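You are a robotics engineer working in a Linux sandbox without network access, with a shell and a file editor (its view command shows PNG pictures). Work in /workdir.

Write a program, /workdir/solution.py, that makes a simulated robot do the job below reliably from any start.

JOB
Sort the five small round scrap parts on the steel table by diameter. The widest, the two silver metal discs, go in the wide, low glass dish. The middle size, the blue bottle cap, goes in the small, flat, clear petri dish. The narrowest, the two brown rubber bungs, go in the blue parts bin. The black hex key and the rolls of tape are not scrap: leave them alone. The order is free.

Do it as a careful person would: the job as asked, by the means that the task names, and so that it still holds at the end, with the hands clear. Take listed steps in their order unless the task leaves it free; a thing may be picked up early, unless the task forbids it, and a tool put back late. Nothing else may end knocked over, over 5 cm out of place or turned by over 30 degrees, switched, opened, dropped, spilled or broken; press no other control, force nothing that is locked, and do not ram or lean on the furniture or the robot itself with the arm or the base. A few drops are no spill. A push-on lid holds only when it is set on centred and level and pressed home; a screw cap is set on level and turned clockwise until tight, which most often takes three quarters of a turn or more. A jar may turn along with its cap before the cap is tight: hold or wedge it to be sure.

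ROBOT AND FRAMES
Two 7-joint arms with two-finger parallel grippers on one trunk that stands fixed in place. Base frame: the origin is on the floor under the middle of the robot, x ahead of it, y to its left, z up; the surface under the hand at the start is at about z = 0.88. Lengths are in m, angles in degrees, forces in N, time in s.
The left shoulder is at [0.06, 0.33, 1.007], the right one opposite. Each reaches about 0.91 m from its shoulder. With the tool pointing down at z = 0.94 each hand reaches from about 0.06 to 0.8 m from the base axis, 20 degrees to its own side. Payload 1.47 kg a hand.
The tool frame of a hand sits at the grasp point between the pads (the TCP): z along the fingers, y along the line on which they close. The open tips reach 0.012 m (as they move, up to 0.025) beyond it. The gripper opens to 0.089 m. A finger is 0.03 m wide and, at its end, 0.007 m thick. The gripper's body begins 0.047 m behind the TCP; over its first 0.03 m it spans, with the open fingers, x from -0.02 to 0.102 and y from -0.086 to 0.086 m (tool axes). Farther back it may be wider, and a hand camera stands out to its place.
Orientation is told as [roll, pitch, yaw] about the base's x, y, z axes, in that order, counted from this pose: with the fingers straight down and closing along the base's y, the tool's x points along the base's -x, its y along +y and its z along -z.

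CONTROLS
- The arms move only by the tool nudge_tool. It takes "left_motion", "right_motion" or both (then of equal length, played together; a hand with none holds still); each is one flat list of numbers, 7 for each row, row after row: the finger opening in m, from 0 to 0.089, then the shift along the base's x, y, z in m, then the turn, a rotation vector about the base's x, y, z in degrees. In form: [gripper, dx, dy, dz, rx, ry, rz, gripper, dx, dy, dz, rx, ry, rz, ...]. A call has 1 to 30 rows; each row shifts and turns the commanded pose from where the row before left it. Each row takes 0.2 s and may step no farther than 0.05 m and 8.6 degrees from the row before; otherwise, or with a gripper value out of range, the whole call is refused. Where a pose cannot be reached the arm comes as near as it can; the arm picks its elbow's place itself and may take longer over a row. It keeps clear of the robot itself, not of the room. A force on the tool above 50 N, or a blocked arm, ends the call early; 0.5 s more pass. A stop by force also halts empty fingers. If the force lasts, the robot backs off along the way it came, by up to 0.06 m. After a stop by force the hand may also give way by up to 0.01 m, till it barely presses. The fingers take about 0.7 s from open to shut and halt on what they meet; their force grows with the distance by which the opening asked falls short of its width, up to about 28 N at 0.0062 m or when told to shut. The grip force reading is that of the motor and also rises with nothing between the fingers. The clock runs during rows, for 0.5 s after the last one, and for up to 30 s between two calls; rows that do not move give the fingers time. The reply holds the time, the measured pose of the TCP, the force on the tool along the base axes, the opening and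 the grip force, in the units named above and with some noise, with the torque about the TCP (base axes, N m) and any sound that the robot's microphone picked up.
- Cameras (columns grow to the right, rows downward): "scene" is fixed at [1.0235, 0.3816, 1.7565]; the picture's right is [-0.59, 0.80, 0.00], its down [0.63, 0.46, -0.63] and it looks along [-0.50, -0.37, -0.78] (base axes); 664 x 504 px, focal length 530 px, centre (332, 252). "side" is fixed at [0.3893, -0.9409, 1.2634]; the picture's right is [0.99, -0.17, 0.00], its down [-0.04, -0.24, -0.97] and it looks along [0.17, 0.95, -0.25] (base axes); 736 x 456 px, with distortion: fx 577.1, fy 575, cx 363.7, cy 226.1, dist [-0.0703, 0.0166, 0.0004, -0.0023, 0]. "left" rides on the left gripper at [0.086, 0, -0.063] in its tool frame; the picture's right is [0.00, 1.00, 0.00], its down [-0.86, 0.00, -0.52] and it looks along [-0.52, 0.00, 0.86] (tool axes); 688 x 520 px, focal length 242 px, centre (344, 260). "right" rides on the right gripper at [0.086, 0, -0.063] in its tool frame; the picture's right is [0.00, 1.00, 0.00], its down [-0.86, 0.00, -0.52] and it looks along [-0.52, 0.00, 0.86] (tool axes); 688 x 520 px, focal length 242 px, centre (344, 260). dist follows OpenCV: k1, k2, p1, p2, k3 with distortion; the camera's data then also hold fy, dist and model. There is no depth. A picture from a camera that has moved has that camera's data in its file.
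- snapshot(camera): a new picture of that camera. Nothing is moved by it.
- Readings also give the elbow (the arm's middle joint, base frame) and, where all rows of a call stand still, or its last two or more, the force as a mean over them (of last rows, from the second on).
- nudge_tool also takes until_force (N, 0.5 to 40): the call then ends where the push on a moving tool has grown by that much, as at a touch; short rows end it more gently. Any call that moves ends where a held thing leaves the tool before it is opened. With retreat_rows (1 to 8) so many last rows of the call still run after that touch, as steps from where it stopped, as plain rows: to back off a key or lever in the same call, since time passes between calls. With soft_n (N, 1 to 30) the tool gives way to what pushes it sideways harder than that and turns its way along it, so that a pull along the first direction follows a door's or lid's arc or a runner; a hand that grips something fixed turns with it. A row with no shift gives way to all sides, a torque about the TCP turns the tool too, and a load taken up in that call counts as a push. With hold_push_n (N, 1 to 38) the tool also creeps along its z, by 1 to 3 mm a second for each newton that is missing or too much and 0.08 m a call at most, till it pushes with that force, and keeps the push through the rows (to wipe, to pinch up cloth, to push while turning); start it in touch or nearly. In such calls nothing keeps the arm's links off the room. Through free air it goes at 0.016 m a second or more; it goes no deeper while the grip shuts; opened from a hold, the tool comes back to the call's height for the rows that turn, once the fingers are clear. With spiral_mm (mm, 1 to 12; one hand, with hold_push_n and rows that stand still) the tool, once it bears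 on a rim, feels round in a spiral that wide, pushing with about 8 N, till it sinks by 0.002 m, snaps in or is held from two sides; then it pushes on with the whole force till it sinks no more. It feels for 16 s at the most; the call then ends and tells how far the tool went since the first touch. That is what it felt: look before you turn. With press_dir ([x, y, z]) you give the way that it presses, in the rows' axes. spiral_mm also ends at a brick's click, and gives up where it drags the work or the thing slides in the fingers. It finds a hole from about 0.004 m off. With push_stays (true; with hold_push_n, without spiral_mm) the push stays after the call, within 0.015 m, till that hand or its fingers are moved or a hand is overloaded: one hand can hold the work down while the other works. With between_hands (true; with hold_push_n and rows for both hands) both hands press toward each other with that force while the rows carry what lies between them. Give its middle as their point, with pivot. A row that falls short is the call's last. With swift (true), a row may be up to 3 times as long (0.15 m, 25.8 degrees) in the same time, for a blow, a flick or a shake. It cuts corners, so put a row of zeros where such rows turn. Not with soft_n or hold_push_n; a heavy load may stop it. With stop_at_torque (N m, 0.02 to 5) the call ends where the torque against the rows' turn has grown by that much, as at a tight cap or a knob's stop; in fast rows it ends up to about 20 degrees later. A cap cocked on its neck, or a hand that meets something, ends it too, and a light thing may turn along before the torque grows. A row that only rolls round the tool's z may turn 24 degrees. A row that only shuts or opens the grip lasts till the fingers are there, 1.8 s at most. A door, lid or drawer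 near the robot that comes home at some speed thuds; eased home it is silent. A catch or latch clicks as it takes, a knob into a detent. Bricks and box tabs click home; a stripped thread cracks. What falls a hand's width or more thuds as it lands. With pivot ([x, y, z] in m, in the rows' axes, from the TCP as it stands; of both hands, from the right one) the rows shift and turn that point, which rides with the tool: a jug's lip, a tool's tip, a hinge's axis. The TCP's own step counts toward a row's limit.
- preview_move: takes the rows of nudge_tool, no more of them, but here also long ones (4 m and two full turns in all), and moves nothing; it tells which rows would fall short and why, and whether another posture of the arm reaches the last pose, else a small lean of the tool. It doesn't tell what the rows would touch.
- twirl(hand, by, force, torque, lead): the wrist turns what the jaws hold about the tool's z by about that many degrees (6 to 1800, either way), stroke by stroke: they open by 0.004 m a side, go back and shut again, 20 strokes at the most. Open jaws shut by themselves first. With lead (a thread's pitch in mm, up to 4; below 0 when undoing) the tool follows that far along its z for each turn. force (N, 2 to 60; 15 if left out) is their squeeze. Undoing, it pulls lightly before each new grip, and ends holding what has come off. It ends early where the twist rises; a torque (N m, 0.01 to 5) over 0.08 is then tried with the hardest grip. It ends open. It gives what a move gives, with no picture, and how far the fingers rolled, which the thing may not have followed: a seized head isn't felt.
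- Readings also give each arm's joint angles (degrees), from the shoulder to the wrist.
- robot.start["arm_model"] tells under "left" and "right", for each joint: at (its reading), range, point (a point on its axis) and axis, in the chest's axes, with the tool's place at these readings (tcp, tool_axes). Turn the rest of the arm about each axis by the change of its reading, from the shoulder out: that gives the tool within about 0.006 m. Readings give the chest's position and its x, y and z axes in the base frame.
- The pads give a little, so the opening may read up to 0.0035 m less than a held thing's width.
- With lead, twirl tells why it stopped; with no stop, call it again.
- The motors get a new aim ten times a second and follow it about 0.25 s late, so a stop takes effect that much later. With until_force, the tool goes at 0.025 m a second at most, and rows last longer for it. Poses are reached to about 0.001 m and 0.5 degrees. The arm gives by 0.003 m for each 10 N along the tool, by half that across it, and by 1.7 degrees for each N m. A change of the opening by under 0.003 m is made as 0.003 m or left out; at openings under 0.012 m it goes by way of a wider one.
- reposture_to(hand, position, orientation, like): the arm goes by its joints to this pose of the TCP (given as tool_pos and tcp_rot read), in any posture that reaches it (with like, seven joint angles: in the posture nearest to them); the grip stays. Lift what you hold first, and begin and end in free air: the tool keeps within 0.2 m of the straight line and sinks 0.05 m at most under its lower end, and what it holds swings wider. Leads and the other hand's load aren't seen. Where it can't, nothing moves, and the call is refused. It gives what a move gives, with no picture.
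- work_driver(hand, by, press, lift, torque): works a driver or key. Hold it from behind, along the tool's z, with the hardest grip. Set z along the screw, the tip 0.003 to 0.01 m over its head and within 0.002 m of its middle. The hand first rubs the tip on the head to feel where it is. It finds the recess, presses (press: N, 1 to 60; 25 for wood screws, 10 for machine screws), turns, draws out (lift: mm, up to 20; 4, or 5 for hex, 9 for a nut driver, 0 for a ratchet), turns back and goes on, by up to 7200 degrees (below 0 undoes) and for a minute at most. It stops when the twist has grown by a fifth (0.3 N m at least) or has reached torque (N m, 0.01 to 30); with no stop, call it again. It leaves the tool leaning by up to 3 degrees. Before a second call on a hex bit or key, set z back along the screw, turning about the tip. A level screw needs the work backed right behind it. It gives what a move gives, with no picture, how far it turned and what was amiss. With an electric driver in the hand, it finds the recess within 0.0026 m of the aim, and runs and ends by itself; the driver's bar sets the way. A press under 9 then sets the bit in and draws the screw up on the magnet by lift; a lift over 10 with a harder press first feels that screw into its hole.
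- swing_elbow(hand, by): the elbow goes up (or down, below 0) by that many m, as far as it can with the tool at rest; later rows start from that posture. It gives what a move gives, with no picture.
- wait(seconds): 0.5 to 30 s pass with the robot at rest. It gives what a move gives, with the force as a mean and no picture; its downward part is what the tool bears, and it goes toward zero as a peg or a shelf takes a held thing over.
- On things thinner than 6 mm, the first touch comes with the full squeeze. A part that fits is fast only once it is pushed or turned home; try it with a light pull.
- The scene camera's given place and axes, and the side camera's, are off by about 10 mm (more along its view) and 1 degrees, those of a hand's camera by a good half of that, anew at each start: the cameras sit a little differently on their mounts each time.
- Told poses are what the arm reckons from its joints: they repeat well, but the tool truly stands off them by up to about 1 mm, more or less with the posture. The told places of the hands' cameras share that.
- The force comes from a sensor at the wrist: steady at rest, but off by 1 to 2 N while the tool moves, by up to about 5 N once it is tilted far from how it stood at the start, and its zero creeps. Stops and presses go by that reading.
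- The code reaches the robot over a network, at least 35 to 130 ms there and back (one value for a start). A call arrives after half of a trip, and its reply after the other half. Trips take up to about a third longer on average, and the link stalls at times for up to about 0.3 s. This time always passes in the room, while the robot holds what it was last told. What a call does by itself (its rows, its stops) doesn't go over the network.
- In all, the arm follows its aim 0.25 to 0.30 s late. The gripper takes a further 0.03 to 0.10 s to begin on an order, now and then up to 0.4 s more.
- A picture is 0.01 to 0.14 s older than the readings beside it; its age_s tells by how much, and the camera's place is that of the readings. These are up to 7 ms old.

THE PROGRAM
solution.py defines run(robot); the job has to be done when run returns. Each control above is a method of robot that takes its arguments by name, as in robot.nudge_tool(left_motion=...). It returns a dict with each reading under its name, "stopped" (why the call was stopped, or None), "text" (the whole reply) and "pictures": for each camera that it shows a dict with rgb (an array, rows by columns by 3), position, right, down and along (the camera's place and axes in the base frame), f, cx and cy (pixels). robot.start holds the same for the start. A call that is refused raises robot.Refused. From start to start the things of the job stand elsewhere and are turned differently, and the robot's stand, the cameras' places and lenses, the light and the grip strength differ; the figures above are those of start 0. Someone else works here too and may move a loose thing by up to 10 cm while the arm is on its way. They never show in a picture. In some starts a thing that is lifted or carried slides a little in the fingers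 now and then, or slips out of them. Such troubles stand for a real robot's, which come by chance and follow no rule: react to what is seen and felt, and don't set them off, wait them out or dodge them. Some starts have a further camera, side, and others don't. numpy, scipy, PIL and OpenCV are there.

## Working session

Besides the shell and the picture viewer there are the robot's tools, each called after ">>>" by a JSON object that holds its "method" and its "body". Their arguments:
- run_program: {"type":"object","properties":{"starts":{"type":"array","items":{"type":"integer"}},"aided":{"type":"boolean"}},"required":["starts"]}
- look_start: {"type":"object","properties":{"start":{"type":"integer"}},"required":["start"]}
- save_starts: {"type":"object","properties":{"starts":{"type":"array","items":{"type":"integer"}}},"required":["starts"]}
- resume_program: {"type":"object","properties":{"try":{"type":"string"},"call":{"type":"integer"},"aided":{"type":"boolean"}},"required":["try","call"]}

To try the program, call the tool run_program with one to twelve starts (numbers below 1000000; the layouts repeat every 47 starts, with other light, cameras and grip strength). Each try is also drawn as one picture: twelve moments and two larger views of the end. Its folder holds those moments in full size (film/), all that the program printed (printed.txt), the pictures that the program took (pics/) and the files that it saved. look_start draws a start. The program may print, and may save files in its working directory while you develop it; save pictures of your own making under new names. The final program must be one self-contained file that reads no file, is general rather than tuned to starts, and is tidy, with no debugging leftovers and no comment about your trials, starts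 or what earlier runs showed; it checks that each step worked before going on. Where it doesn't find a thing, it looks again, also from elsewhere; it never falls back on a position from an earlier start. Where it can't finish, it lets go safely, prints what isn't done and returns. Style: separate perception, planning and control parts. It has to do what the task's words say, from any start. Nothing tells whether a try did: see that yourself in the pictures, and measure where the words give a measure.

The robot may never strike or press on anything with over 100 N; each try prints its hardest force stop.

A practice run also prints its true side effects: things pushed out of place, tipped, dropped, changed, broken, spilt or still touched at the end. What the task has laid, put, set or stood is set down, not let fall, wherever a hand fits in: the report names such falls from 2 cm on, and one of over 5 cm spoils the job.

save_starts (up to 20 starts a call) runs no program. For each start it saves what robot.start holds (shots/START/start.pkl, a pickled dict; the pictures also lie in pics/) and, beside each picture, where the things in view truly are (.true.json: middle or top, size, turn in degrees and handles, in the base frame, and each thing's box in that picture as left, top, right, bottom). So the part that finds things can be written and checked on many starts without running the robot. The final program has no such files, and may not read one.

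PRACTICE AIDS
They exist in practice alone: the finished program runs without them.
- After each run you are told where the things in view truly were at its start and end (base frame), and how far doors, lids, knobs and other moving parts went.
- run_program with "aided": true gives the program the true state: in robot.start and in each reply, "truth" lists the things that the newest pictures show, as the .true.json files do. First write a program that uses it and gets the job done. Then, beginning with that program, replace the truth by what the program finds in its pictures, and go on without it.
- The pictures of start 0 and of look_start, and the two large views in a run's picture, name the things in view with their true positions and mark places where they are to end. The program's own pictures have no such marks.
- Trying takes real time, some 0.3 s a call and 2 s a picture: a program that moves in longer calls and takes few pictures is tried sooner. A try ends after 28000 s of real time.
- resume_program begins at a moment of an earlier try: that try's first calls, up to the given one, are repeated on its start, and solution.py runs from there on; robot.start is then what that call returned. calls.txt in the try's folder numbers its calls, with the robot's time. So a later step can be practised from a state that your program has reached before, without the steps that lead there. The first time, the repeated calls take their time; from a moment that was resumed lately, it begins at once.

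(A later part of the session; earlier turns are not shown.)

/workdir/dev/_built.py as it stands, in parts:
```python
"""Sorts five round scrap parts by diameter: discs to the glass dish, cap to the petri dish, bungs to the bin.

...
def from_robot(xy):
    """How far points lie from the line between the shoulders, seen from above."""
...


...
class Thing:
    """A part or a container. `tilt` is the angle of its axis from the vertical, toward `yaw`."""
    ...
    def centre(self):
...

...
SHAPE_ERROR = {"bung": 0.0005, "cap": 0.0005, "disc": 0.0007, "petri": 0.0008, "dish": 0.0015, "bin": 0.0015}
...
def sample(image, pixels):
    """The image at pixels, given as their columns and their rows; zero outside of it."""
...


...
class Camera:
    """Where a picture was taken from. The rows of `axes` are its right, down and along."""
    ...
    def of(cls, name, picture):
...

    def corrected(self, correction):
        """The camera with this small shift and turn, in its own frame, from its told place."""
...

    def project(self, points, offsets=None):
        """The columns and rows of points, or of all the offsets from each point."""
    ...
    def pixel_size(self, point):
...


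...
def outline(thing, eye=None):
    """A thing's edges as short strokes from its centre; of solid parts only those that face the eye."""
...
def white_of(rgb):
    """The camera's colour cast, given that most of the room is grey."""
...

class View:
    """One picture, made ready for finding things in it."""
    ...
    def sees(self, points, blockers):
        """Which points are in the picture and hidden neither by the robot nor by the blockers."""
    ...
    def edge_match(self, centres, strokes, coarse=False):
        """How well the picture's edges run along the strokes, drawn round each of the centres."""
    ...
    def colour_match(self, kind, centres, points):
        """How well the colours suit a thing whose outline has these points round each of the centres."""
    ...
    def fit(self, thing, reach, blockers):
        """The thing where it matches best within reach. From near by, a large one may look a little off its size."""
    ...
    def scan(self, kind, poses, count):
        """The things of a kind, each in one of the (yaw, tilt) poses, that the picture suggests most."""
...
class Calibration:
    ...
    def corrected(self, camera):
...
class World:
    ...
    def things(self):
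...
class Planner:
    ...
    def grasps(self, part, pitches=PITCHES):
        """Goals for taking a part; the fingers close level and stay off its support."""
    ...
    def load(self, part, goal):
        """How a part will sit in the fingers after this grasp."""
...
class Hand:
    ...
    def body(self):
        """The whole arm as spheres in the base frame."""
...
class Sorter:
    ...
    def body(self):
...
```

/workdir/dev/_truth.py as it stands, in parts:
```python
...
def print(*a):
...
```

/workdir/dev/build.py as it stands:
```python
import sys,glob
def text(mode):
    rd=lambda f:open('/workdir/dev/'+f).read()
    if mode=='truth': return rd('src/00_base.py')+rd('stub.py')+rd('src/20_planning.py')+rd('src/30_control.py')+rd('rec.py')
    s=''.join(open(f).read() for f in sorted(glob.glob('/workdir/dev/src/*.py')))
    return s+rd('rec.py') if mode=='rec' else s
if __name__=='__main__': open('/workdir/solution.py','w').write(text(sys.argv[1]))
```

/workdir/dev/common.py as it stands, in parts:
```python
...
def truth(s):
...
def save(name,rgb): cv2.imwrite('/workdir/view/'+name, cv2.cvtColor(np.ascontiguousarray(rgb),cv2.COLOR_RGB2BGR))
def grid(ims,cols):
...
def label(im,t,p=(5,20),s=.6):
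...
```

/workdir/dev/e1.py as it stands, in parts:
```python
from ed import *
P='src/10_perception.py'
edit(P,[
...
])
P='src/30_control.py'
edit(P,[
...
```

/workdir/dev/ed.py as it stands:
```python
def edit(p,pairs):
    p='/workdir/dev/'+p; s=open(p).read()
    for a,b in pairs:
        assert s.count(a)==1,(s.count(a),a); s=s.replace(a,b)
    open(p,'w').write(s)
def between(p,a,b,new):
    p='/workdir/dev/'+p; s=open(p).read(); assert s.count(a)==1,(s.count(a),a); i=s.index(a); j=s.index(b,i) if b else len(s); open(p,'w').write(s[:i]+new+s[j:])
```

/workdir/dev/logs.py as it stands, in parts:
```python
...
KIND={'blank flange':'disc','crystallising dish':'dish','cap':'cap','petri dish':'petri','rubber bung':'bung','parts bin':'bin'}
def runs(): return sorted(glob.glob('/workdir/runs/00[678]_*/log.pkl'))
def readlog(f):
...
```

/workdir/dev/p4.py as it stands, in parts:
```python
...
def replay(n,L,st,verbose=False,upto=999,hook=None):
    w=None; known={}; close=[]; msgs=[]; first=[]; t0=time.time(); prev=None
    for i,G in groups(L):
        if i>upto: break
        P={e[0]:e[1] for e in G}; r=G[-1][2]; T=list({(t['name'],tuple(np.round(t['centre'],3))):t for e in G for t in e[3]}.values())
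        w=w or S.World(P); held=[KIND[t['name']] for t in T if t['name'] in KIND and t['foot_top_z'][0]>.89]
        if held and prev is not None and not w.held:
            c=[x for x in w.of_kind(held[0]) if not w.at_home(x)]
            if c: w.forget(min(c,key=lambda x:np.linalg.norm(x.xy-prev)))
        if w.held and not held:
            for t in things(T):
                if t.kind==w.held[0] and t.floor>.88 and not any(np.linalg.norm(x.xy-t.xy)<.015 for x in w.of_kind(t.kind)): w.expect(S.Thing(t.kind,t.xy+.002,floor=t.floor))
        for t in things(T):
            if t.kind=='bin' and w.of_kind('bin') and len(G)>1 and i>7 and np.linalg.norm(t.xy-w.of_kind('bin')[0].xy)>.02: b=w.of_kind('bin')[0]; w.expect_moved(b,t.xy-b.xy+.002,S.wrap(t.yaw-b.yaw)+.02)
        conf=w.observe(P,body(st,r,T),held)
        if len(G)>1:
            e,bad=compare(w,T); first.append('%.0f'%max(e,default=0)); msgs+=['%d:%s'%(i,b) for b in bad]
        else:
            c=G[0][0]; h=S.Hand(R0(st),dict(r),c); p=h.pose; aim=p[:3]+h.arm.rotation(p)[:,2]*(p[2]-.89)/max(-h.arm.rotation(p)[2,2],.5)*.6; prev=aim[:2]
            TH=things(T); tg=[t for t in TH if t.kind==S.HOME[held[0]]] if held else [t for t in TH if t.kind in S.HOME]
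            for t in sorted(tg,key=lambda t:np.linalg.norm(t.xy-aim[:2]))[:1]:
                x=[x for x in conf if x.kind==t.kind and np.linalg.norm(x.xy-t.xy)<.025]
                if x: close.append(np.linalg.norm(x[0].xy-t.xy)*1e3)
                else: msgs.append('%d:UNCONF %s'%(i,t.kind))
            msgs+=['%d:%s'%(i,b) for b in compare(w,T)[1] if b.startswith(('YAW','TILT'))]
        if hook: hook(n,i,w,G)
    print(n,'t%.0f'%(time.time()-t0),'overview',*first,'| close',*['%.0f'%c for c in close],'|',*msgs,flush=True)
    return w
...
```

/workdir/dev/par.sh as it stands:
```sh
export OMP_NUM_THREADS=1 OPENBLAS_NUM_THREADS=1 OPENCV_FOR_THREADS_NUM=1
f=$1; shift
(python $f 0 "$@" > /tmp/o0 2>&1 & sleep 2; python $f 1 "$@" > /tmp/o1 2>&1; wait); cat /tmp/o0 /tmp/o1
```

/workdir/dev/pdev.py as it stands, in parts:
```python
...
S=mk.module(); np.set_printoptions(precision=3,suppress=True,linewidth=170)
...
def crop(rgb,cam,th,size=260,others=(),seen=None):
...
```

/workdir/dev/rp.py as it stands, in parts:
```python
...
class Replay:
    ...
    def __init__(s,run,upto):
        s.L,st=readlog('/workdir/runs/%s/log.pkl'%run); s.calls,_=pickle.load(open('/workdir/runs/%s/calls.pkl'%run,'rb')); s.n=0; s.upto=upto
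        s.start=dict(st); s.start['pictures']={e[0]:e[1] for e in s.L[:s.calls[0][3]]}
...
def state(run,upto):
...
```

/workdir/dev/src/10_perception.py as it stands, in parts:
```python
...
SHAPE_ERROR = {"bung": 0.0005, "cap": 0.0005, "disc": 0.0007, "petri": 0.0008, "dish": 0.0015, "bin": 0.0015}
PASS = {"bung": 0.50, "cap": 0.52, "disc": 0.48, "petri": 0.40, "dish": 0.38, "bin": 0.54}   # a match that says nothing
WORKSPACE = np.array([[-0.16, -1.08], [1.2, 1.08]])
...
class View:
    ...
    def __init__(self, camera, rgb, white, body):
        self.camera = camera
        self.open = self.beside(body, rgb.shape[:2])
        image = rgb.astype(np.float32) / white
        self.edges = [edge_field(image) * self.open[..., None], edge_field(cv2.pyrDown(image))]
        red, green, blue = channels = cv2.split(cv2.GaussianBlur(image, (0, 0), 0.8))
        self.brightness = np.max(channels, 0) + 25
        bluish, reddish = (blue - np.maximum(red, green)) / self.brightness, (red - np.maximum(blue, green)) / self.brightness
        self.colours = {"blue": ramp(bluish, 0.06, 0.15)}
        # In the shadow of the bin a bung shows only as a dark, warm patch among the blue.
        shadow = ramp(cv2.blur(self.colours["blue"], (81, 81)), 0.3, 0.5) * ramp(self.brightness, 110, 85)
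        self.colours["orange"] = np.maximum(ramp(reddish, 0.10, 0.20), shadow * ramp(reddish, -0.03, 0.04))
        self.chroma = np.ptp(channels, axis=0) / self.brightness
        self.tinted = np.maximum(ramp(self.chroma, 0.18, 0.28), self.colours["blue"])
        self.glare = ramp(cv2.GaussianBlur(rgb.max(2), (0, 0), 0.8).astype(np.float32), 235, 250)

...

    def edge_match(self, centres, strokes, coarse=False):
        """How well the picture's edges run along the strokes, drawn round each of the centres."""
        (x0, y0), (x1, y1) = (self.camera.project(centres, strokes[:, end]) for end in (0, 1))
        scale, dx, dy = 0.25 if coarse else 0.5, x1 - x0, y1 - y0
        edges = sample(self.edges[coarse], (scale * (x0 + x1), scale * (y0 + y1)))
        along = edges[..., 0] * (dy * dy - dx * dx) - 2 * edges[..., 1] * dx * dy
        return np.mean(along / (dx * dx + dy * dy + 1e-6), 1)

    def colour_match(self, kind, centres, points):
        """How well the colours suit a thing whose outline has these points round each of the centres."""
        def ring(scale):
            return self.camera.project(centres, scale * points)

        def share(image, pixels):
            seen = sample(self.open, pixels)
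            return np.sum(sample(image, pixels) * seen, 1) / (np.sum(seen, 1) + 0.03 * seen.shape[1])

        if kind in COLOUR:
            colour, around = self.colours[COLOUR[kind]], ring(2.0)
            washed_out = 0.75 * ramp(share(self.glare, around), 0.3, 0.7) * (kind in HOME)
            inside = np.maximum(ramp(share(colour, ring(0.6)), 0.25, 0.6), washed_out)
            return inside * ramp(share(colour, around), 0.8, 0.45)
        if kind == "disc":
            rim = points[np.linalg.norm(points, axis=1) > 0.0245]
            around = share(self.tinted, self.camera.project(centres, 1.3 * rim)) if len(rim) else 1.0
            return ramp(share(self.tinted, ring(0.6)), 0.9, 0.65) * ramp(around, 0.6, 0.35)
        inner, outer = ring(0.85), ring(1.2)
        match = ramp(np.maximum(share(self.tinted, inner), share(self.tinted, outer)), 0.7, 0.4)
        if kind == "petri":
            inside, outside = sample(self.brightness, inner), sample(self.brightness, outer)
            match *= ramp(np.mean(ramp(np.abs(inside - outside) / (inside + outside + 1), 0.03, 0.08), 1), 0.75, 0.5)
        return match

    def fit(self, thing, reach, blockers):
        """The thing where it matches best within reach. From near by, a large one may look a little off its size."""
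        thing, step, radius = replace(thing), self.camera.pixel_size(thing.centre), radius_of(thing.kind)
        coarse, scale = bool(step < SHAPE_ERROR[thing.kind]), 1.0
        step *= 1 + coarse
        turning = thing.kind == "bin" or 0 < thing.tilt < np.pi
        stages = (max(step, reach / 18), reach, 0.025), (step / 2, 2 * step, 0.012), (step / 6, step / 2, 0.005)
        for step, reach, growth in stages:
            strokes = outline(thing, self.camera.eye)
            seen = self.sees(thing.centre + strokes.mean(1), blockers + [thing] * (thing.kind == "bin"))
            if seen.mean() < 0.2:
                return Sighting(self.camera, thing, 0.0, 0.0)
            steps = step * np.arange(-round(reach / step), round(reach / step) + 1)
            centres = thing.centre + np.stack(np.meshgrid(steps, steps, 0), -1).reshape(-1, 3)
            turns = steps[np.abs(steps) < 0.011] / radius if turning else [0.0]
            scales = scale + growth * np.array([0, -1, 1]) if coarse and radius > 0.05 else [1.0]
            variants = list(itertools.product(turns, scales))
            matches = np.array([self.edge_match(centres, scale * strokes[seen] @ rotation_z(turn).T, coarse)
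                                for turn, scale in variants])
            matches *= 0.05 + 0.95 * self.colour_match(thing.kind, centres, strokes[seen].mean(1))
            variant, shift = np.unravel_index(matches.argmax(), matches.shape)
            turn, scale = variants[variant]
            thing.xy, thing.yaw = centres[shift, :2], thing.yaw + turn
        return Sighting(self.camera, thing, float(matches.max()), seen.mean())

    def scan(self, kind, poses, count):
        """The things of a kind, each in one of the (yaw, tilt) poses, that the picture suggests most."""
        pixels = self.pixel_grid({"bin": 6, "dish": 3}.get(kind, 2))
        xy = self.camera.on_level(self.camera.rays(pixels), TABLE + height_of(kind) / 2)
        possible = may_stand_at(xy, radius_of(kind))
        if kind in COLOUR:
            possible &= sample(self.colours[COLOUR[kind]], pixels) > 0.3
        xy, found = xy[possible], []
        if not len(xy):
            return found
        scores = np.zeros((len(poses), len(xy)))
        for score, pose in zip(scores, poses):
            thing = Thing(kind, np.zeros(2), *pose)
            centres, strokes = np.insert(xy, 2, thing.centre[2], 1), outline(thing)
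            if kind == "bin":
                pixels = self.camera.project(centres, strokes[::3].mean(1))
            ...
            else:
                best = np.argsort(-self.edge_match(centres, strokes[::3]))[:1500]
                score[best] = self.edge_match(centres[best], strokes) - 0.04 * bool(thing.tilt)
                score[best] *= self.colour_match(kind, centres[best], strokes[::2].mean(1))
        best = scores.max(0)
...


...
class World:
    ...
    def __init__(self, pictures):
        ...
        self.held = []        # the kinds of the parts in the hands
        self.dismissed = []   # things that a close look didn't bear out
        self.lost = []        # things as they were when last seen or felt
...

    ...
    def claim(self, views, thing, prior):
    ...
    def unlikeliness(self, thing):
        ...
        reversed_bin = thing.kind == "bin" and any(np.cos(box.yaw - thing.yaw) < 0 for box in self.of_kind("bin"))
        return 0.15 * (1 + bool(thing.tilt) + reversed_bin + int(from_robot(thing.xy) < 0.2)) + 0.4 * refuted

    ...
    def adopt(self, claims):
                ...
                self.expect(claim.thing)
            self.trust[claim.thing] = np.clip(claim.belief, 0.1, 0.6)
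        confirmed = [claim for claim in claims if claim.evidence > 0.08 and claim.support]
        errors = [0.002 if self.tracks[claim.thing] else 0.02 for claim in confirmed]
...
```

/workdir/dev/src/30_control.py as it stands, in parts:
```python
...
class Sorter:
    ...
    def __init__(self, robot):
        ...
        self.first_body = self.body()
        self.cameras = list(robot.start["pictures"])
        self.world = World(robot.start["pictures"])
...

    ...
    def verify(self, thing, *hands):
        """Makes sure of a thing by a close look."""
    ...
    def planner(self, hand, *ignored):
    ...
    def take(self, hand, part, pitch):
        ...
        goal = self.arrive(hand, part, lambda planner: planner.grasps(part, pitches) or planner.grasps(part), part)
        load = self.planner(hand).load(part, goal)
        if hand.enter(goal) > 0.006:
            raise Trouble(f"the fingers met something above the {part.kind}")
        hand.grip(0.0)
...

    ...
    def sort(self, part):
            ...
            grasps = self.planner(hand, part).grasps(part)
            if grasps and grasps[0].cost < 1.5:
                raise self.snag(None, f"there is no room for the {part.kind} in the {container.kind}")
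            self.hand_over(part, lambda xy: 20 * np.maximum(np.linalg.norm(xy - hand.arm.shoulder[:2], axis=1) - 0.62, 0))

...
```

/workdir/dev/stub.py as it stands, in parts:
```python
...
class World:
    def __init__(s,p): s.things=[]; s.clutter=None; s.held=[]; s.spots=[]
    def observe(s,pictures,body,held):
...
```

View /workdir/view/a.png

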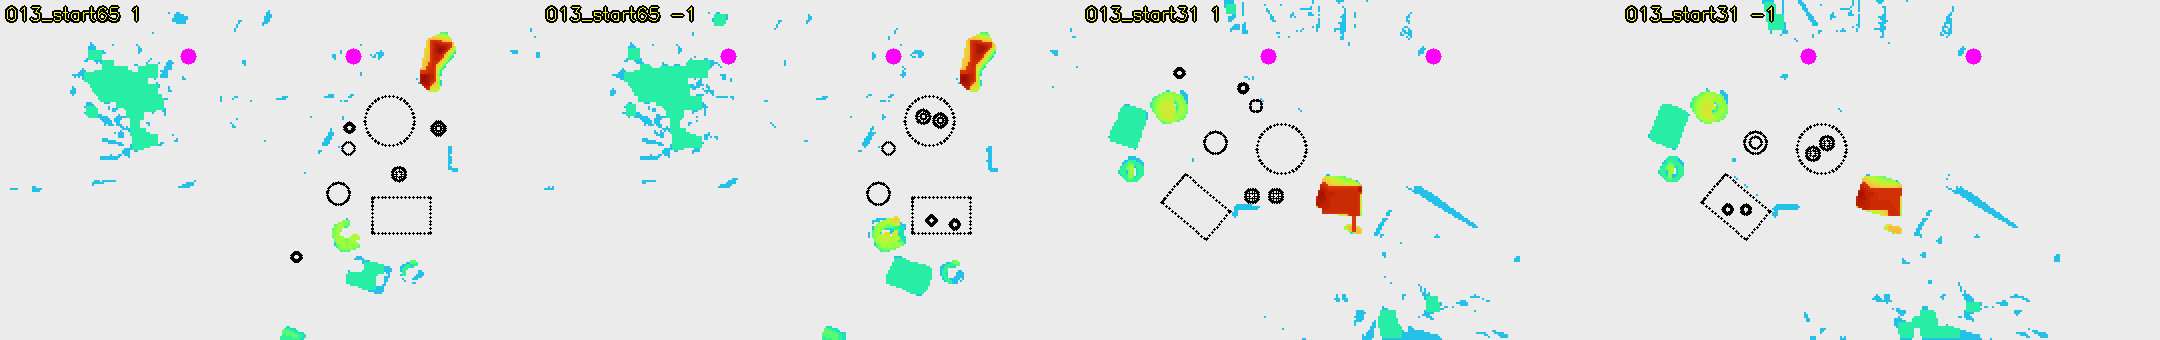

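```bash
cd /workdir/dev && cat > t1.py <<'EOF'
from rp import *
import pdev
s,r=state('013_start65',8)
ims=[]; pdev.draw=lambda *a,**k:None
for xy in ((.611,.27),(1.003,-.009),(.933,.584)):
    for e in r.L[1:2]+r.L[4:8]:
        cam=s.world.calibration.corrected(S.Camera.of(e[0],e[1]))
        th=S.Thing('petri',np.array(xy)); ims.append(label(pdev.crop(e[1]['rgb'],cam,th,240),e[0]))
save('a.png',np.vstack([grid(ims,5),cv2.resize(grid([r.L[i][1]['rgb'] for i in(4,6,7)],3),(1200,290))]))
EOF
python t1.py
```

```text
Trouble: there is no room for the cap in the petri.
```

View /workdir/view/a.png

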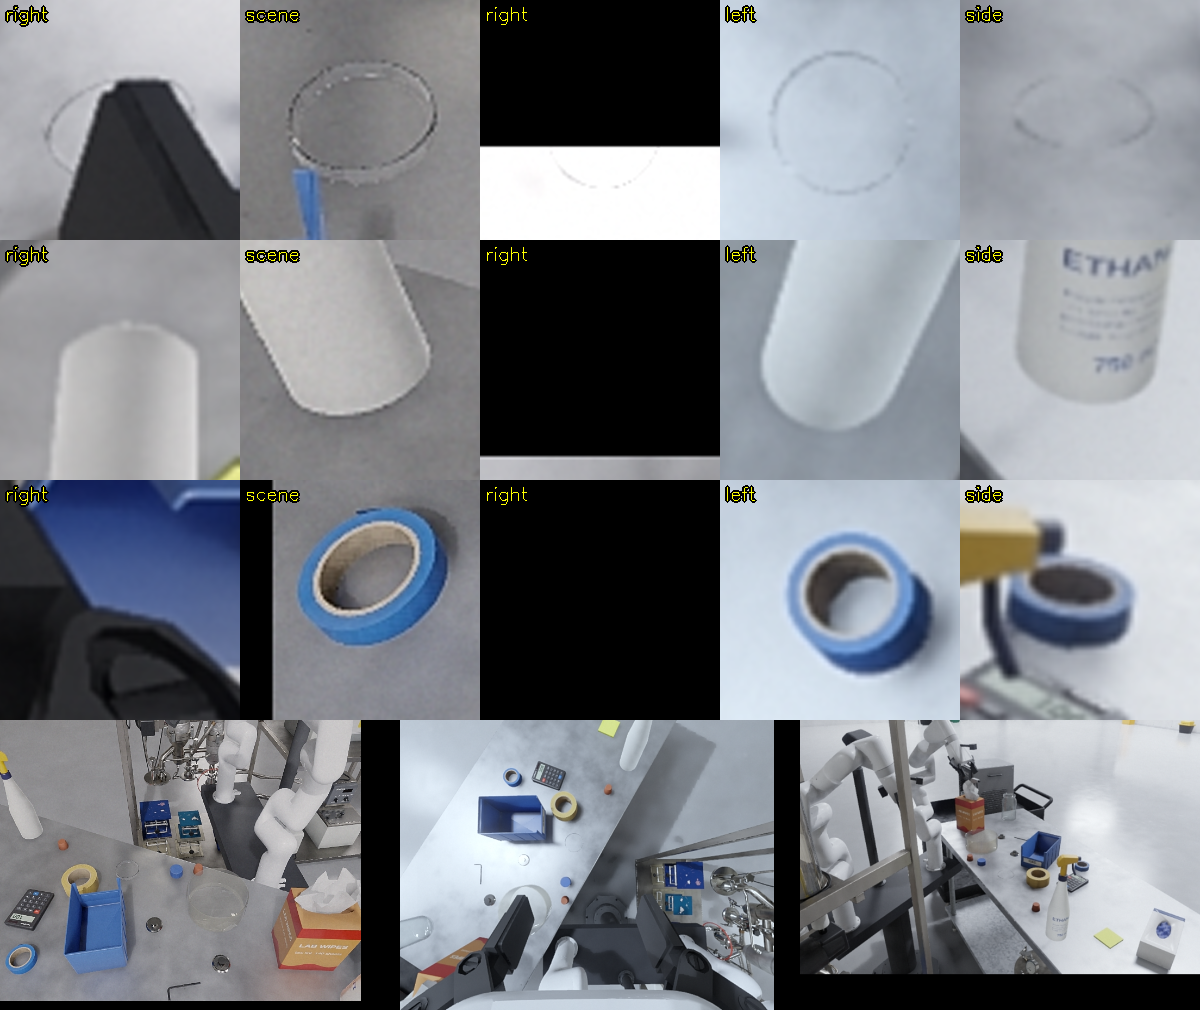

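```bash
cd /workdir/dev && cat > pet.py <<'EOF'
# per-stroke features of true and false petri candidates
from p4 import *
out=[]
fs=sorted(glob.glob('/workdir/runs/0*/log.pkl'))
for j,f in enumerate(fs):
    if j%2!=int(sys.argv[1]): continue
    try: L,st=readlog(f)
    except Exception as e: continue
    allT=[t for e in L for t in (e[3] or []) if t['name']=='petri dish']
    if not allT or np.ptp([t['centre'][:2] for t in allT],axis=0).max()>.01: continue
    xy=np.array(allT[0]['centre'][:2]); W={}
    for i,(c,p,r,T) in enumerate(L[:22]):
        W.setdefault(c,S.white_of(p['rgb']))
        if i>3 and c=='side' or i>7 and c=='scene': continue
        v=S.View(S.Camera.of(c,p),p['rgb'],W[c],body(st,r,T)); img=cv2.GaussianBlur(p['rgb'].astype(np.float32)/W[c],(0,0),.8)+25
        bins=[t for t in things(T or []) if t.kind=='bin']
        cands=[v.fit(t,.008,bins) for t in v.scan('petri',[(0.,0.)],4)]
        tr=v.fit(S.Thing('petri',xy.copy()),.045 if c in('scene','side') else .02,bins)
        for s,true in [(tr,1)]+[(s,0) for s in cands if np.linalg.norm(s.thing.xy-xy)>.06]:
            if s.weight<.3: continue
            st_=S.outline(s.thing); seen=v.sees(s.thing.centre+st_.mean(1),bins); st_=st_[seen]; C=s.thing.centre[None]
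            co=bool(v.camera.pixel_size(C[0])<S.SHAPE_ERROR['petri'])
            e=np.array([v.edge_match(C,k[None],co)[0] for k in st_]); P=st_.mean(1)
            rings={k:S.sample(img,v.camera.project(C,P*[k,k,1]))[0] for k in(.7,.85,1.15,1.2,1.3)}
            out.append(dict(run=f.split('/')[-2],i=i,c=c,true=true,m=s.match,w=s.weight,close=s.closeness,e=e,rings=rings,xy=s.thing.xy,cm=v.colour_match('petri',C,P)[0]))
pickle.dump(out,open('/tmp/pet%s.pkl'%sys.argv[1],'wb')); print(len(out))
EOF
time sh par.sh pet.py
```

```text
2174
2141
real	1m22.911s
user	2m39.309s
sys	0m2.062s
```

```bash
cd /workdir/dev && cat > pet2.py <<'EOF'
import pickle,numpy as np
np.set_printoptions(precision=2,suppress=True,linewidth=150)
D=pickle.load(open('/tmp/pet0.pkl','rb'))+pickle.load(open('/tmp/pet1.pkl','rb'))
ramp=lambda v,a,b:np.clip((v-a)/(b-a),0,1)
def new(d,a,b,lo,hi):
    i,o=d['rings'][a],d['rings'][b]; c=(np.abs(i-o)/(i+o)).max(1)
    return np.mean(d['e']*ramp(c,hi,lo))*(.05+.95*d['cm'])
def show(name,f):
    print(name)
    for g,sel in(('scene',lambda d:d['c']=='scene'),('side',lambda d:d['c']=='side'),('hand far',lambda d:d['c'] in('left','right') and d['close']<.3),('close',lambda d:d['close']>=.3)):
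        t=np.array([f(d) for d in D if sel(d) and d['true']]); n=np.array([f(d) for d in D if sel(d) and not d['true']])
        print('  %-9s true'%g,len(t),np.percentile(t,[2,10,25,50,90]),'false',len(n),np.percentile(n,[50,90,97,99,100]))
show('old',lambda d:d['m'])
for p in((.85,1.2,.03,.08),(.85,1.15,.02,.06),(.85,1.15,.04,.1),(.7,1.3,.03,.08)): show(str(p),lambda d:new(d,*p))
for d in sorted([d for d in D if not d['true']],key=lambda d:-new(d,.85,1.2,.03,.08))[:14]: print(d['run'],d['i'],d['c'],d['xy'],'%.2f %.2f'%(d['m'],new(d,.85,1.2,.03,.08)),'w%.1f'%d['w'])
EOF
python pet2.py
```

```text
old
  scene     true 111 [0.5  0.59 0.65 0.72 0.83] false 341 [0.43 0.51 0.59 0.66 0.69]
  side      true 54 [0.33 0.38 0.45 0.55 0.86] false 142 [0.41 0.48 0.51 0.53 0.73]
  hand far  true 299 [0.32 0.44 0.55 0.68 0.9 ] false 1962 [0.4  0.53 0.6  0.63 0.85]
  close     true 256 [0.41 0.59 0.75 0.84 1.03] false 1150 [0.31 0.4  0.52 0.68 0.79]
(0.85, 1.2, 0.03, 0.08)
  scene     true 111 [0.4  0.5  0.56 0.63 0.79] false 341 [0.02 0.16 0.34 0.47 0.5 ]
  side      true 54 [0.2  0.28 0.34 0.5  0.8 ] false 142 [0.05 0.16 0.31 0.38 0.39]
  hand far  true 299 [0.08 0.25 0.4  0.57 0.87] false 1962 [0.05 0.17 0.26 0.32 0.52]
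  close     true 256 [0.15 0.31 0.44 0.63 0.86] false 1150 [0.05 0.17 0.3  0.45 0.61]
(0.85, 1.15, 0.02, 0.06)
  scene     true 111 [0.35 0.41 0.45 0.54 0.75] false 341 [0.01 0.09 0.26 0.35 0.41]
  side      true 54 [0.16 0.22 0.28 0.39 0.67] false 142 [0.04 0.14 0.25 0.32 0.32]
  hand far  true 299 [0.06 0.19 0.32 0.52 0.83] false 1962 [0.03 0.12 0.19 0.26 0.39]
  close     true 256 [0.1  0.22 0.36 0.54 0.8 ] false 1150 [0.04 0.14 0.22 0.31 0.45]
(0.85, 1.15, 0.04, 0.1)
  scene     true 111 [0.43 0.51 0.59 0.65 0.8 ] false 341 [0.03 0.17 0.36 0.5  0.55]
  side      true 54 [0.23 0.32 0.38 0.52 0.84] false 142 [0.08 0.26 0.39 0.43 0.44]
  hand far  true 299 [0.13 0.27 0.42 0.6  0.88] false 1962 [0.07 0.24 0.33 0.4  0.61]
  close     true 256 [0.17 0.33 0.48 0.68 0.91] false 1150 [0.06 0.21 0.33 0.45 0.61]
(0.7, 1.3, 0.03, 0.08)
  scene     true 111 [0.38 0.45 0.56 0.64 0.82] false 341 [0.01 0.16 0.36 0.5  0.55]
  side      true 54 [0.22 0.28 0.34 0.5  0.79] false 142 [0.03 0.14 0.23 0.28 0.36]
  hand far  true 299 [0.06 0.18 0.31 0.56 0.85] false 1962 [0.04 0.2  0.3  0.38 0.57]
  close     true 256 [0.04 0.11 0.25 0.42 0.78] false 1150 [0.04 0.19 0.31 0.42 0.58]
008_start4 17 left [0.77 0.57] 0.70 0.61 w0.6
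008_start4 16 left [0.77 0.57] 0.64 0.58 w0.6
007_start14 11 left [0.77 0.5 ] 0.79 0.56 w0.9
011_start17 21 left [0.85 0.5 ] 0.78 0.56 w0.8
007_start14 14 left [0.78 0.49] 0.57 0.52 w0.5
011_start23 11 left [0.78 0.5 ] 0.76 0.51 w1.0
009_start19 4 scene [0.7  0.46] 0.69 0.50 w1.0
009_start19 0 scene [0.7  0.46] 0.68 0.50 w1.0
010_start19 0 scene [0.7  0.46] 0.68 0.50 w1.0
010_start19 4 scene [0.7  0.46] 0.68 0.49 w1.0
011_start29 12 left [0.78 0.5 ] 0.75 0.49 w0.8
009_start17 14 left [0.85 0.5 ] 0.75 0.48 w1.0
013_start6 11 left [0.78 0.51] 0.70 0.47 w0.7
010_start17 21 left [0.85 0.5 ] 0.71 0.46 w0.9
```

```bash
cd /workdir/dev && cat > pet3.py <<'EOF'
import pickle,numpy as np
np.set_printoptions(precision=2,suppress=True,linewidth=150)
D=pickle.load(open('/tmp/pet0.pkl','rb'))+pickle.load(open('/tmp/pet1.pkl','rb'))
ramp=lambda v,a,b:np.clip((v-a)/(b-a),0,1)
def new(d,a,b,lo,hi,fl,old=True):
    i,o=d['rings'][a],d['rings'][b]; c=(np.abs(i-o)/(i+o)).max(1)
    return np.mean(d['e']*(fl+(1-fl)*ramp(c,hi,lo)))*((.05+.95*d['cm']) if old else 1)
def show(name,f):
    s=''
    for g,sel in(('scene',lambda d:d['c']=='scene'),('side',lambda d:d['c']=='side'),('far',lambda d:d['c'] in('left','right') and d['close']<.3),('close',lambda d:d['close']>=.3)):
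        t=np.array([f(d) for d in D if sel(d) and d['true']]); n=np.array([f(d) for d in D if sel(d) and not d['true']])
        s+=' | %s inv %.1f%% t10 %.2f t50 %.2f f97 %.2f'%(g,100*np.mean(t[:,None]<n),np.percentile(t,10),np.median(t),np.percentile(n,97))
    print('%-36s'%name,s)
show('old',lambda d:d['m'])
for p in((.85,1.2,.03,.08,0),(.85,1.2,.03,.08,.3),(.85,1.2,.03,.08,.5),(.85,1.2,.04,.1,0),(.85,1.2,.04,.1,.3),(.85,1.2,.04,.1,0,False),(.85,1.2,.04,.1,.3,False),(.85,1.2,.06,.14,0),(.85,1.15,.03,.08,.3)): show(str(p),lambda d:new(d,*p))
EOF
python pet3.py
```

```text
old                                   | scene inv 1.3% t10 0.59 t50 0.72 f97 0.59 | side inv 16.7% t10 0.38 t50 0.55 f97 0.51 | far inv 9.3% t10 0.44 t50 0.68 f97 0.60 | close inv 1.7% t10 0.59 t50 0.84 f97 0.52
(0.85, 1.2, 0.03, 0.08, 0)            | scene inv 0.2% t10 0.50 t50 0.63 f97 0.34 | side inv 1.9% t10 0.28 t50 0.50 f97 0.31 | far inv 2.5% t10 0.25 t50 0.57 f97 0.26 | close inv 1.8% t10 0.31 t50 0.63 f97 0.30
(0.85, 1.2, 0.03, 0.08, 0.3)          | scene inv 0.2% t10 0.52 t50 0.65 f97 0.37 | side inv 2.0% t10 0.32 t50 0.52 f97 0.36 | far inv 2.4% t10 0.31 t50 0.60 f97 0.32 | close inv 1.6% t10 0.39 t50 0.69 f97 0.35
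(0.85, 1.2, 0.03, 0.08, 0.5)          | scene inv 0.3% t10 0.55 t50 0.67 f97 0.39 | side inv 2.8% t10 0.34 t50 0.53 f97 0.39 | far inv 2.9% t10 0.36 t50 0.63 f97 0.37 | close inv 1.6% t10 0.46 t50 0.73 f97 0.38
(0.85, 1.2, 0.04, 0.1, 0)             | scene inv 0.2% t10 0.53 t50 0.66 f97 0.36 | side inv 2.5% t10 0.31 t50 0.53 f97 0.38 | far inv 2.9% t10 0.27 t50 0.60 f97 0.32 | close inv 1.9% t10 0.34 t50 0.68 f97 0.34
(0.85, 1.2, 0.04, 0.1, 0.3)           | scene inv 0.2% t10 0.54 t50 0.67 f97 0.39 | side inv 2.7% t10 0.33 t50 0.54 f97 0.41 | far inv 2.9% t10 0.33 t50 0.63 f97 0.36 | close inv 1.7% t10 0.42 t50 0.72 f97 0.36
(0.85, 1.2, 0.04, 0.1, 0, False)      | scene inv 0.2% t10 0.53 t50 0.66 f97 0.36 | side inv 2.5% t10 0.31 t50 0.53 f97 0.38 | far inv 2.8% t10 0.27 t50 0.60 f97 0.32 | close inv 1.6% t10 0.38 t50 0.68 f97 0.34
(0.85, 1.2, 0.04, 0.1, 0.3, False)    | scene inv 0.2% t10 0.54 t50 0.67 f97 0.39 | side inv 2.7% t10 0.33 t50 0.54 f97 0.41 | far inv 2.5% t10 0.33 t50 0.63 f97 0.36 | close inv 1.5% t10 0.47 t50 0.72 f97 0.39
(0.85, 1.2, 0.06, 0.14, 0)            | scene inv 0.5% t10 0.54 t50 0.68 f97 0.40 | side inv 4.3% t10 0.33 t50 0.54 f97 0.42 | far inv 4.3% t10 0.32 t50 0.62 f97 0.41 | close inv 2.0% t10 0.39 t50 0.73 f97 0.40
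(0.85, 1.15, 0.03, 0.08, 0.3)         | scene inv 0.2% t10 0.53 t50 0.64 f97 0.36 | side inv 2.4% t10 0.32 t50 0.51 f97 0.38 | far inv 2.5% t10 0.31 t50 0.60 f97 0.32 | close inv 1.5% t10 0.39 t50 0.68 f97 0.33
```

```bash
cd /workdir/dev && cat > /tmp/e3.py <<'EOF'
import sys; sys.path.insert(0,'/workdir/dev')
from ed import *
edit('src/10_perception.py',[
('"petri": 0.40, "dish"','"petri": 0.33, "dish"'),
('''        red, green, blue = channels = cv2.split(cv2.GaussianBlur(image, (0, 0), 0.8))
''','''        self.smooth = cv2.GaussianBlur(image, (0, 0), 0.8)
        red, green, blue = channels = cv2.split(self.smooth)
'''),
('''    def edge_match(self, centres, strokes, coarse=False):''','''    def edge_match(self, kind, centres, strokes, coarse=False):'''),
('''        return np.mean(along / (dx * dx + dy * dy + 1e-6), 1)
''','''        if kind == "petri":   # its rim is a line with the same table on both sides, unlike the outline of a solid
            inner, outer = (sample(self.smooth, self.camera.project(centres, size * strokes.mean(1))) for size in (0.85, 1.2))
            along *= 0.3 + 0.7 * ramp(np.max(np.abs(inner - outer) / (inner + outer + 50), axis=-1), 0.08, 0.03)
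        return np.mean(along / (dx * dx + dy * dy + 1e-6), 1)
'''),
('''        inner, outer = ring(0.85), ring(1.2)
        match = ramp(np.maximum(share(self.tinted, inner), share(self.tinted, outer)), 0.7, 0.4)
        if kind == "petri":
            inside, outside = sample(self.brightness, inner), sample(self.brightness, outer)
            match *= ramp(np.mean(ramp(np.abs(inside - outside) / (inside + outside + 1), 0.03, 0.08), 1), 0.75, 0.5)
        return match
''','''        return ramp(np.maximum(share(self.tinted, ring(0.85)), share(self.tinted, ring(1.2))), 0.7, 0.4)
'''),
("self.edge_match(centres, scale * strokes[seen]","self.edge_match(thing.kind, centres, scale * strokes[seen]"),
("-self.edge_match(centres, strokes[::3])","-self.edge_match(kind, centres, strokes[::3])"),
("self.edge_match(centres[best], strokes)","self.edge_match(kind, centres[best], strokes)"),
('''            self.trust[claim.thing] = np.clip(claim.belief, 0.1, 0.6)
''','''            best_look = max(claim.prior, claim.evidence - 0.15)   # seeing the same again adds nothing
            self.trust[claim.thing] = np.clip(min(claim.belief, best_look), 0.1, 0.6)
'''),
('''        return 0.15 * (1 + bool(thing.tilt) + reversed_bin + int(from_robot(thing.xy) < 0.2)) + 0.4 * refuted''',
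'''        out_of_the_way = not 0.2 < from_robot(thing.xy) < 0.92
        return 0.15 * (1 + bool(thing.tilt) + reversed_bin + out_of_the_way) + 0.4 * refuted'''),
])
edit('src/30_control.py',[
('''            if grasps and grasps[0].cost < 1.5:
''','''            if grasps and grasps[0].cost < 1.5:
                self.verify(container)
'''),
])
EOF
python /tmp/e3.py; sed -i "s#runs/00\[678\]_\*/log.pkl'))#runs/00[678]_*/log.pkl')+glob.glob('/workdir/runs/01[123]_*/log.pkl'))#" logs.py; (sh par.sh p4.py s > /tmp/ps.txt; sh par.sh p4.py r > /tmp/pr.txt) ; grep "MISS\|FALSE\|TILT\|YAW\|Error" /tmp/ps.txt | cut -c1-200
```

```text
Still running in the background as job /tmp/bash_jobs.1000/ab0d5041509d (pid 6387).
```

```bash
cat /tmp/bash_jobs.1000/ab0d5041509d/stdout; wc -l /tmp/pr.txt; python - <<'EOF'
import re
for l in open('/tmp/pr.txt'):
    p=l.strip().split('|')
    if len(p)<3: print(l.strip()[:150]); continue
    c=[int(x) for x in p[1].split()[1:]]
    print(p[0].split()[0],'ov',max(map(int,p[0].split()[3:])),'close',max(c,default=0),p[2][:170])
EOF
```

```text
s15 t7 overview 11 | close | 0:TILT bung 99
s17 t9 overview 7 | close | 0:MISS disc[0.721 0.227] 0:FALSE disc[ 0.372 -0.121]
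s19 t8 overview 8 | close | 0:MISS disc[0.651 0.156] 0:FALSE disc[ 0.823 -0.407]
s31 t6 overview 4 | close | 0:TILT bung 99
s49 t8 overview 9 | close | 0:MISS disc[0.686 0.191]
43 /tmp/pr.txt
006_start0 ov 3 close 2 
007_start14 ov 8 close 2  27:TILT bung 0 28:TILT bung 0 29:TILT bung 0
008_start10 ov 3 close 1 
008_start12 ov 6 close 2 
008_start2 ov 3 close 2 
008_start4 ov 2 close 1  23:UNCONF disc 40:UNCONF dish 43:UNCONF dish 46:UNCONF dish 49:UNCONF dish 52:UNCONF dish 55:UNCONF dish
008_start7 ov 3 close 2 
008_start9 ov 5 close 2 
011_start21 ov 8 close 2  17:UNCONF cap 18:UNCONF cap 19:UNCONF cap
011_start24 ov 4 close 5  18:UNCONF bung 28:TILT bung 0 29:TILT bung 0
011_start26 ov 8 close 2 
011_start28 ov 5 close 2 
011_start30 ov 7 close 3  32:MISS bung[ 0.892 -0.121]
012_start1 ov 10 close 3 
012_start2 ov 3 close 2 
012_start3 ov 8 close 2 
012_start32 ov 5 close 2 
012_start34 ov 6 close 2 
013_start48 ov 5 close 2 
013_start6 ov 10 close 2 
013_start65 ov 5 close 1 
013_start9 ov 5 close 1 
006_start6 ov 10 close 1 
008_start1 ov 10 close 5 
008_start11 ov 12 close 3 
008_start13 ov 6 close 2 
008_start3 ov 8 close 2 
008_start5 ov 7 close 2 
008_start8 ov 4 close 2  17:UNCONF bung
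011_start17 ov 7 close 3  0:MISS disc[0.721 0.227] 0:FALSE disc[ 0.372 -0.121] 95:UNCONF bung 96:MISS bung[0.896 0.044] 100:MISS bung[0.896 0.044]
011_start23 ov 4 close 2 
011_start25 ov 5 close 2 
011_start27 ov 2 close 2 
011_start29 ov 4 close 2 
012_start0 ov 3 close 2 
012_start17 ov 7 close 2  0:MISS disc[0.721 0.227] 0:FALSE disc[ 0.372 -0.121] 4:MISS disc[0.721 0.227] 4:FALSE disc[ 0.371 -0.126] 15:UNCONF bung
012_start28 ov 5 close 2 
012_start31 ov 4 close 3  0:TILT bung 99 4:TILT bung 99 8:TILT bung 99 9:TILT bung 99 10:TILT bung 99 11:TILT bung 99 12:TILT bung 99 13:TILT bung 99 14:TILT bung 99 15:TILT bung 99 16:TILT bung 
012_start33 ov 6 close 2 
013_start31 ov 4 close 2  0:TILT bung 99
013_start5 ov 7 close 2 
013_start62 ov 5 close 2 
013_start78 ov 8 close 3 
```

```bash
cd /workdir/dev && cat > /tmp/e4.py <<'EOF'
import sys; sys.path.insert(0,'/workdir/dev')
from ed import *
edit('src/10_perception.py',[
('''        self.dismissed = []   # things''','''        self.touched = set()  # the kinds of the parts that the fingers have been at, and may have tipped over
        self.dismissed = []   # things'''),
('''        return 0.15 * (1 + bool(thing.tilt) + reversed_bin + out_of_the_way) + 0.4 * refuted''',
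'''        tipped = bool(thing.tilt) * (0.15 if thing.kind in self.touched else 0.4)
        return 0.15 * (1 + reversed_bin + out_of_the_way) + tipped + 0.4 * refuted'''),
])
edit('src/30_control.py',[
('''        load = self.planner(hand).load(part, goal)
''','''        load = self.planner(hand).load(part, goal)
        self.world.touched.add(part.kind)
'''),
])
edit('stub.py',[("s.held=[]; s.spots=[]","s.held=[]; s.spots=[]; s.touched=set()")])
edit('p4.py',[("        if held and prev is not None","        w.touched|=set(held)\n        if held and prev is not None")])
EOF
python /tmp/e4.py; cat > t2.py <<'EOF'
from p4 import *
for n in ('012_start17','012_start31'):
    L,st=readlog('/workdir/runs/%s/log.pkl'%n); replay(n,L,st,upto=12)
for s in (15,17,19,31,49):
    st=load(s); replay('s%d'%s,[(c,p,st,truth(s)) for c,p in st['pictures'].items()],st)
EOF
python t2.py; python build.py rec
```

```text
012_start17 t14 overview 7 4 | close 2 1 2 1 2 | 0:MISS disc[0.721 0.227]
012_start31 t10 overview 4 3 | close 0 2 2 1 1 | 0:MISS bung[ 0.128 -0.686] 4:MISS bung[ 0.128 -0.686]
s15 t7 overview 6 | close | 0:MISS bung[ 0.035 -0.739]
s17 t9 overview 7 | close | 0:MISS disc[0.721 0.227]
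s19 t8 overview 8 | close | 0:MISS disc[0.651 0.156]
s31 t6 overview 4 | close | 0:MISS bung[ 0.128 -0.686]
s49 t8 overview 9 | close | 0:MISS disc[0.686 0.191]
```

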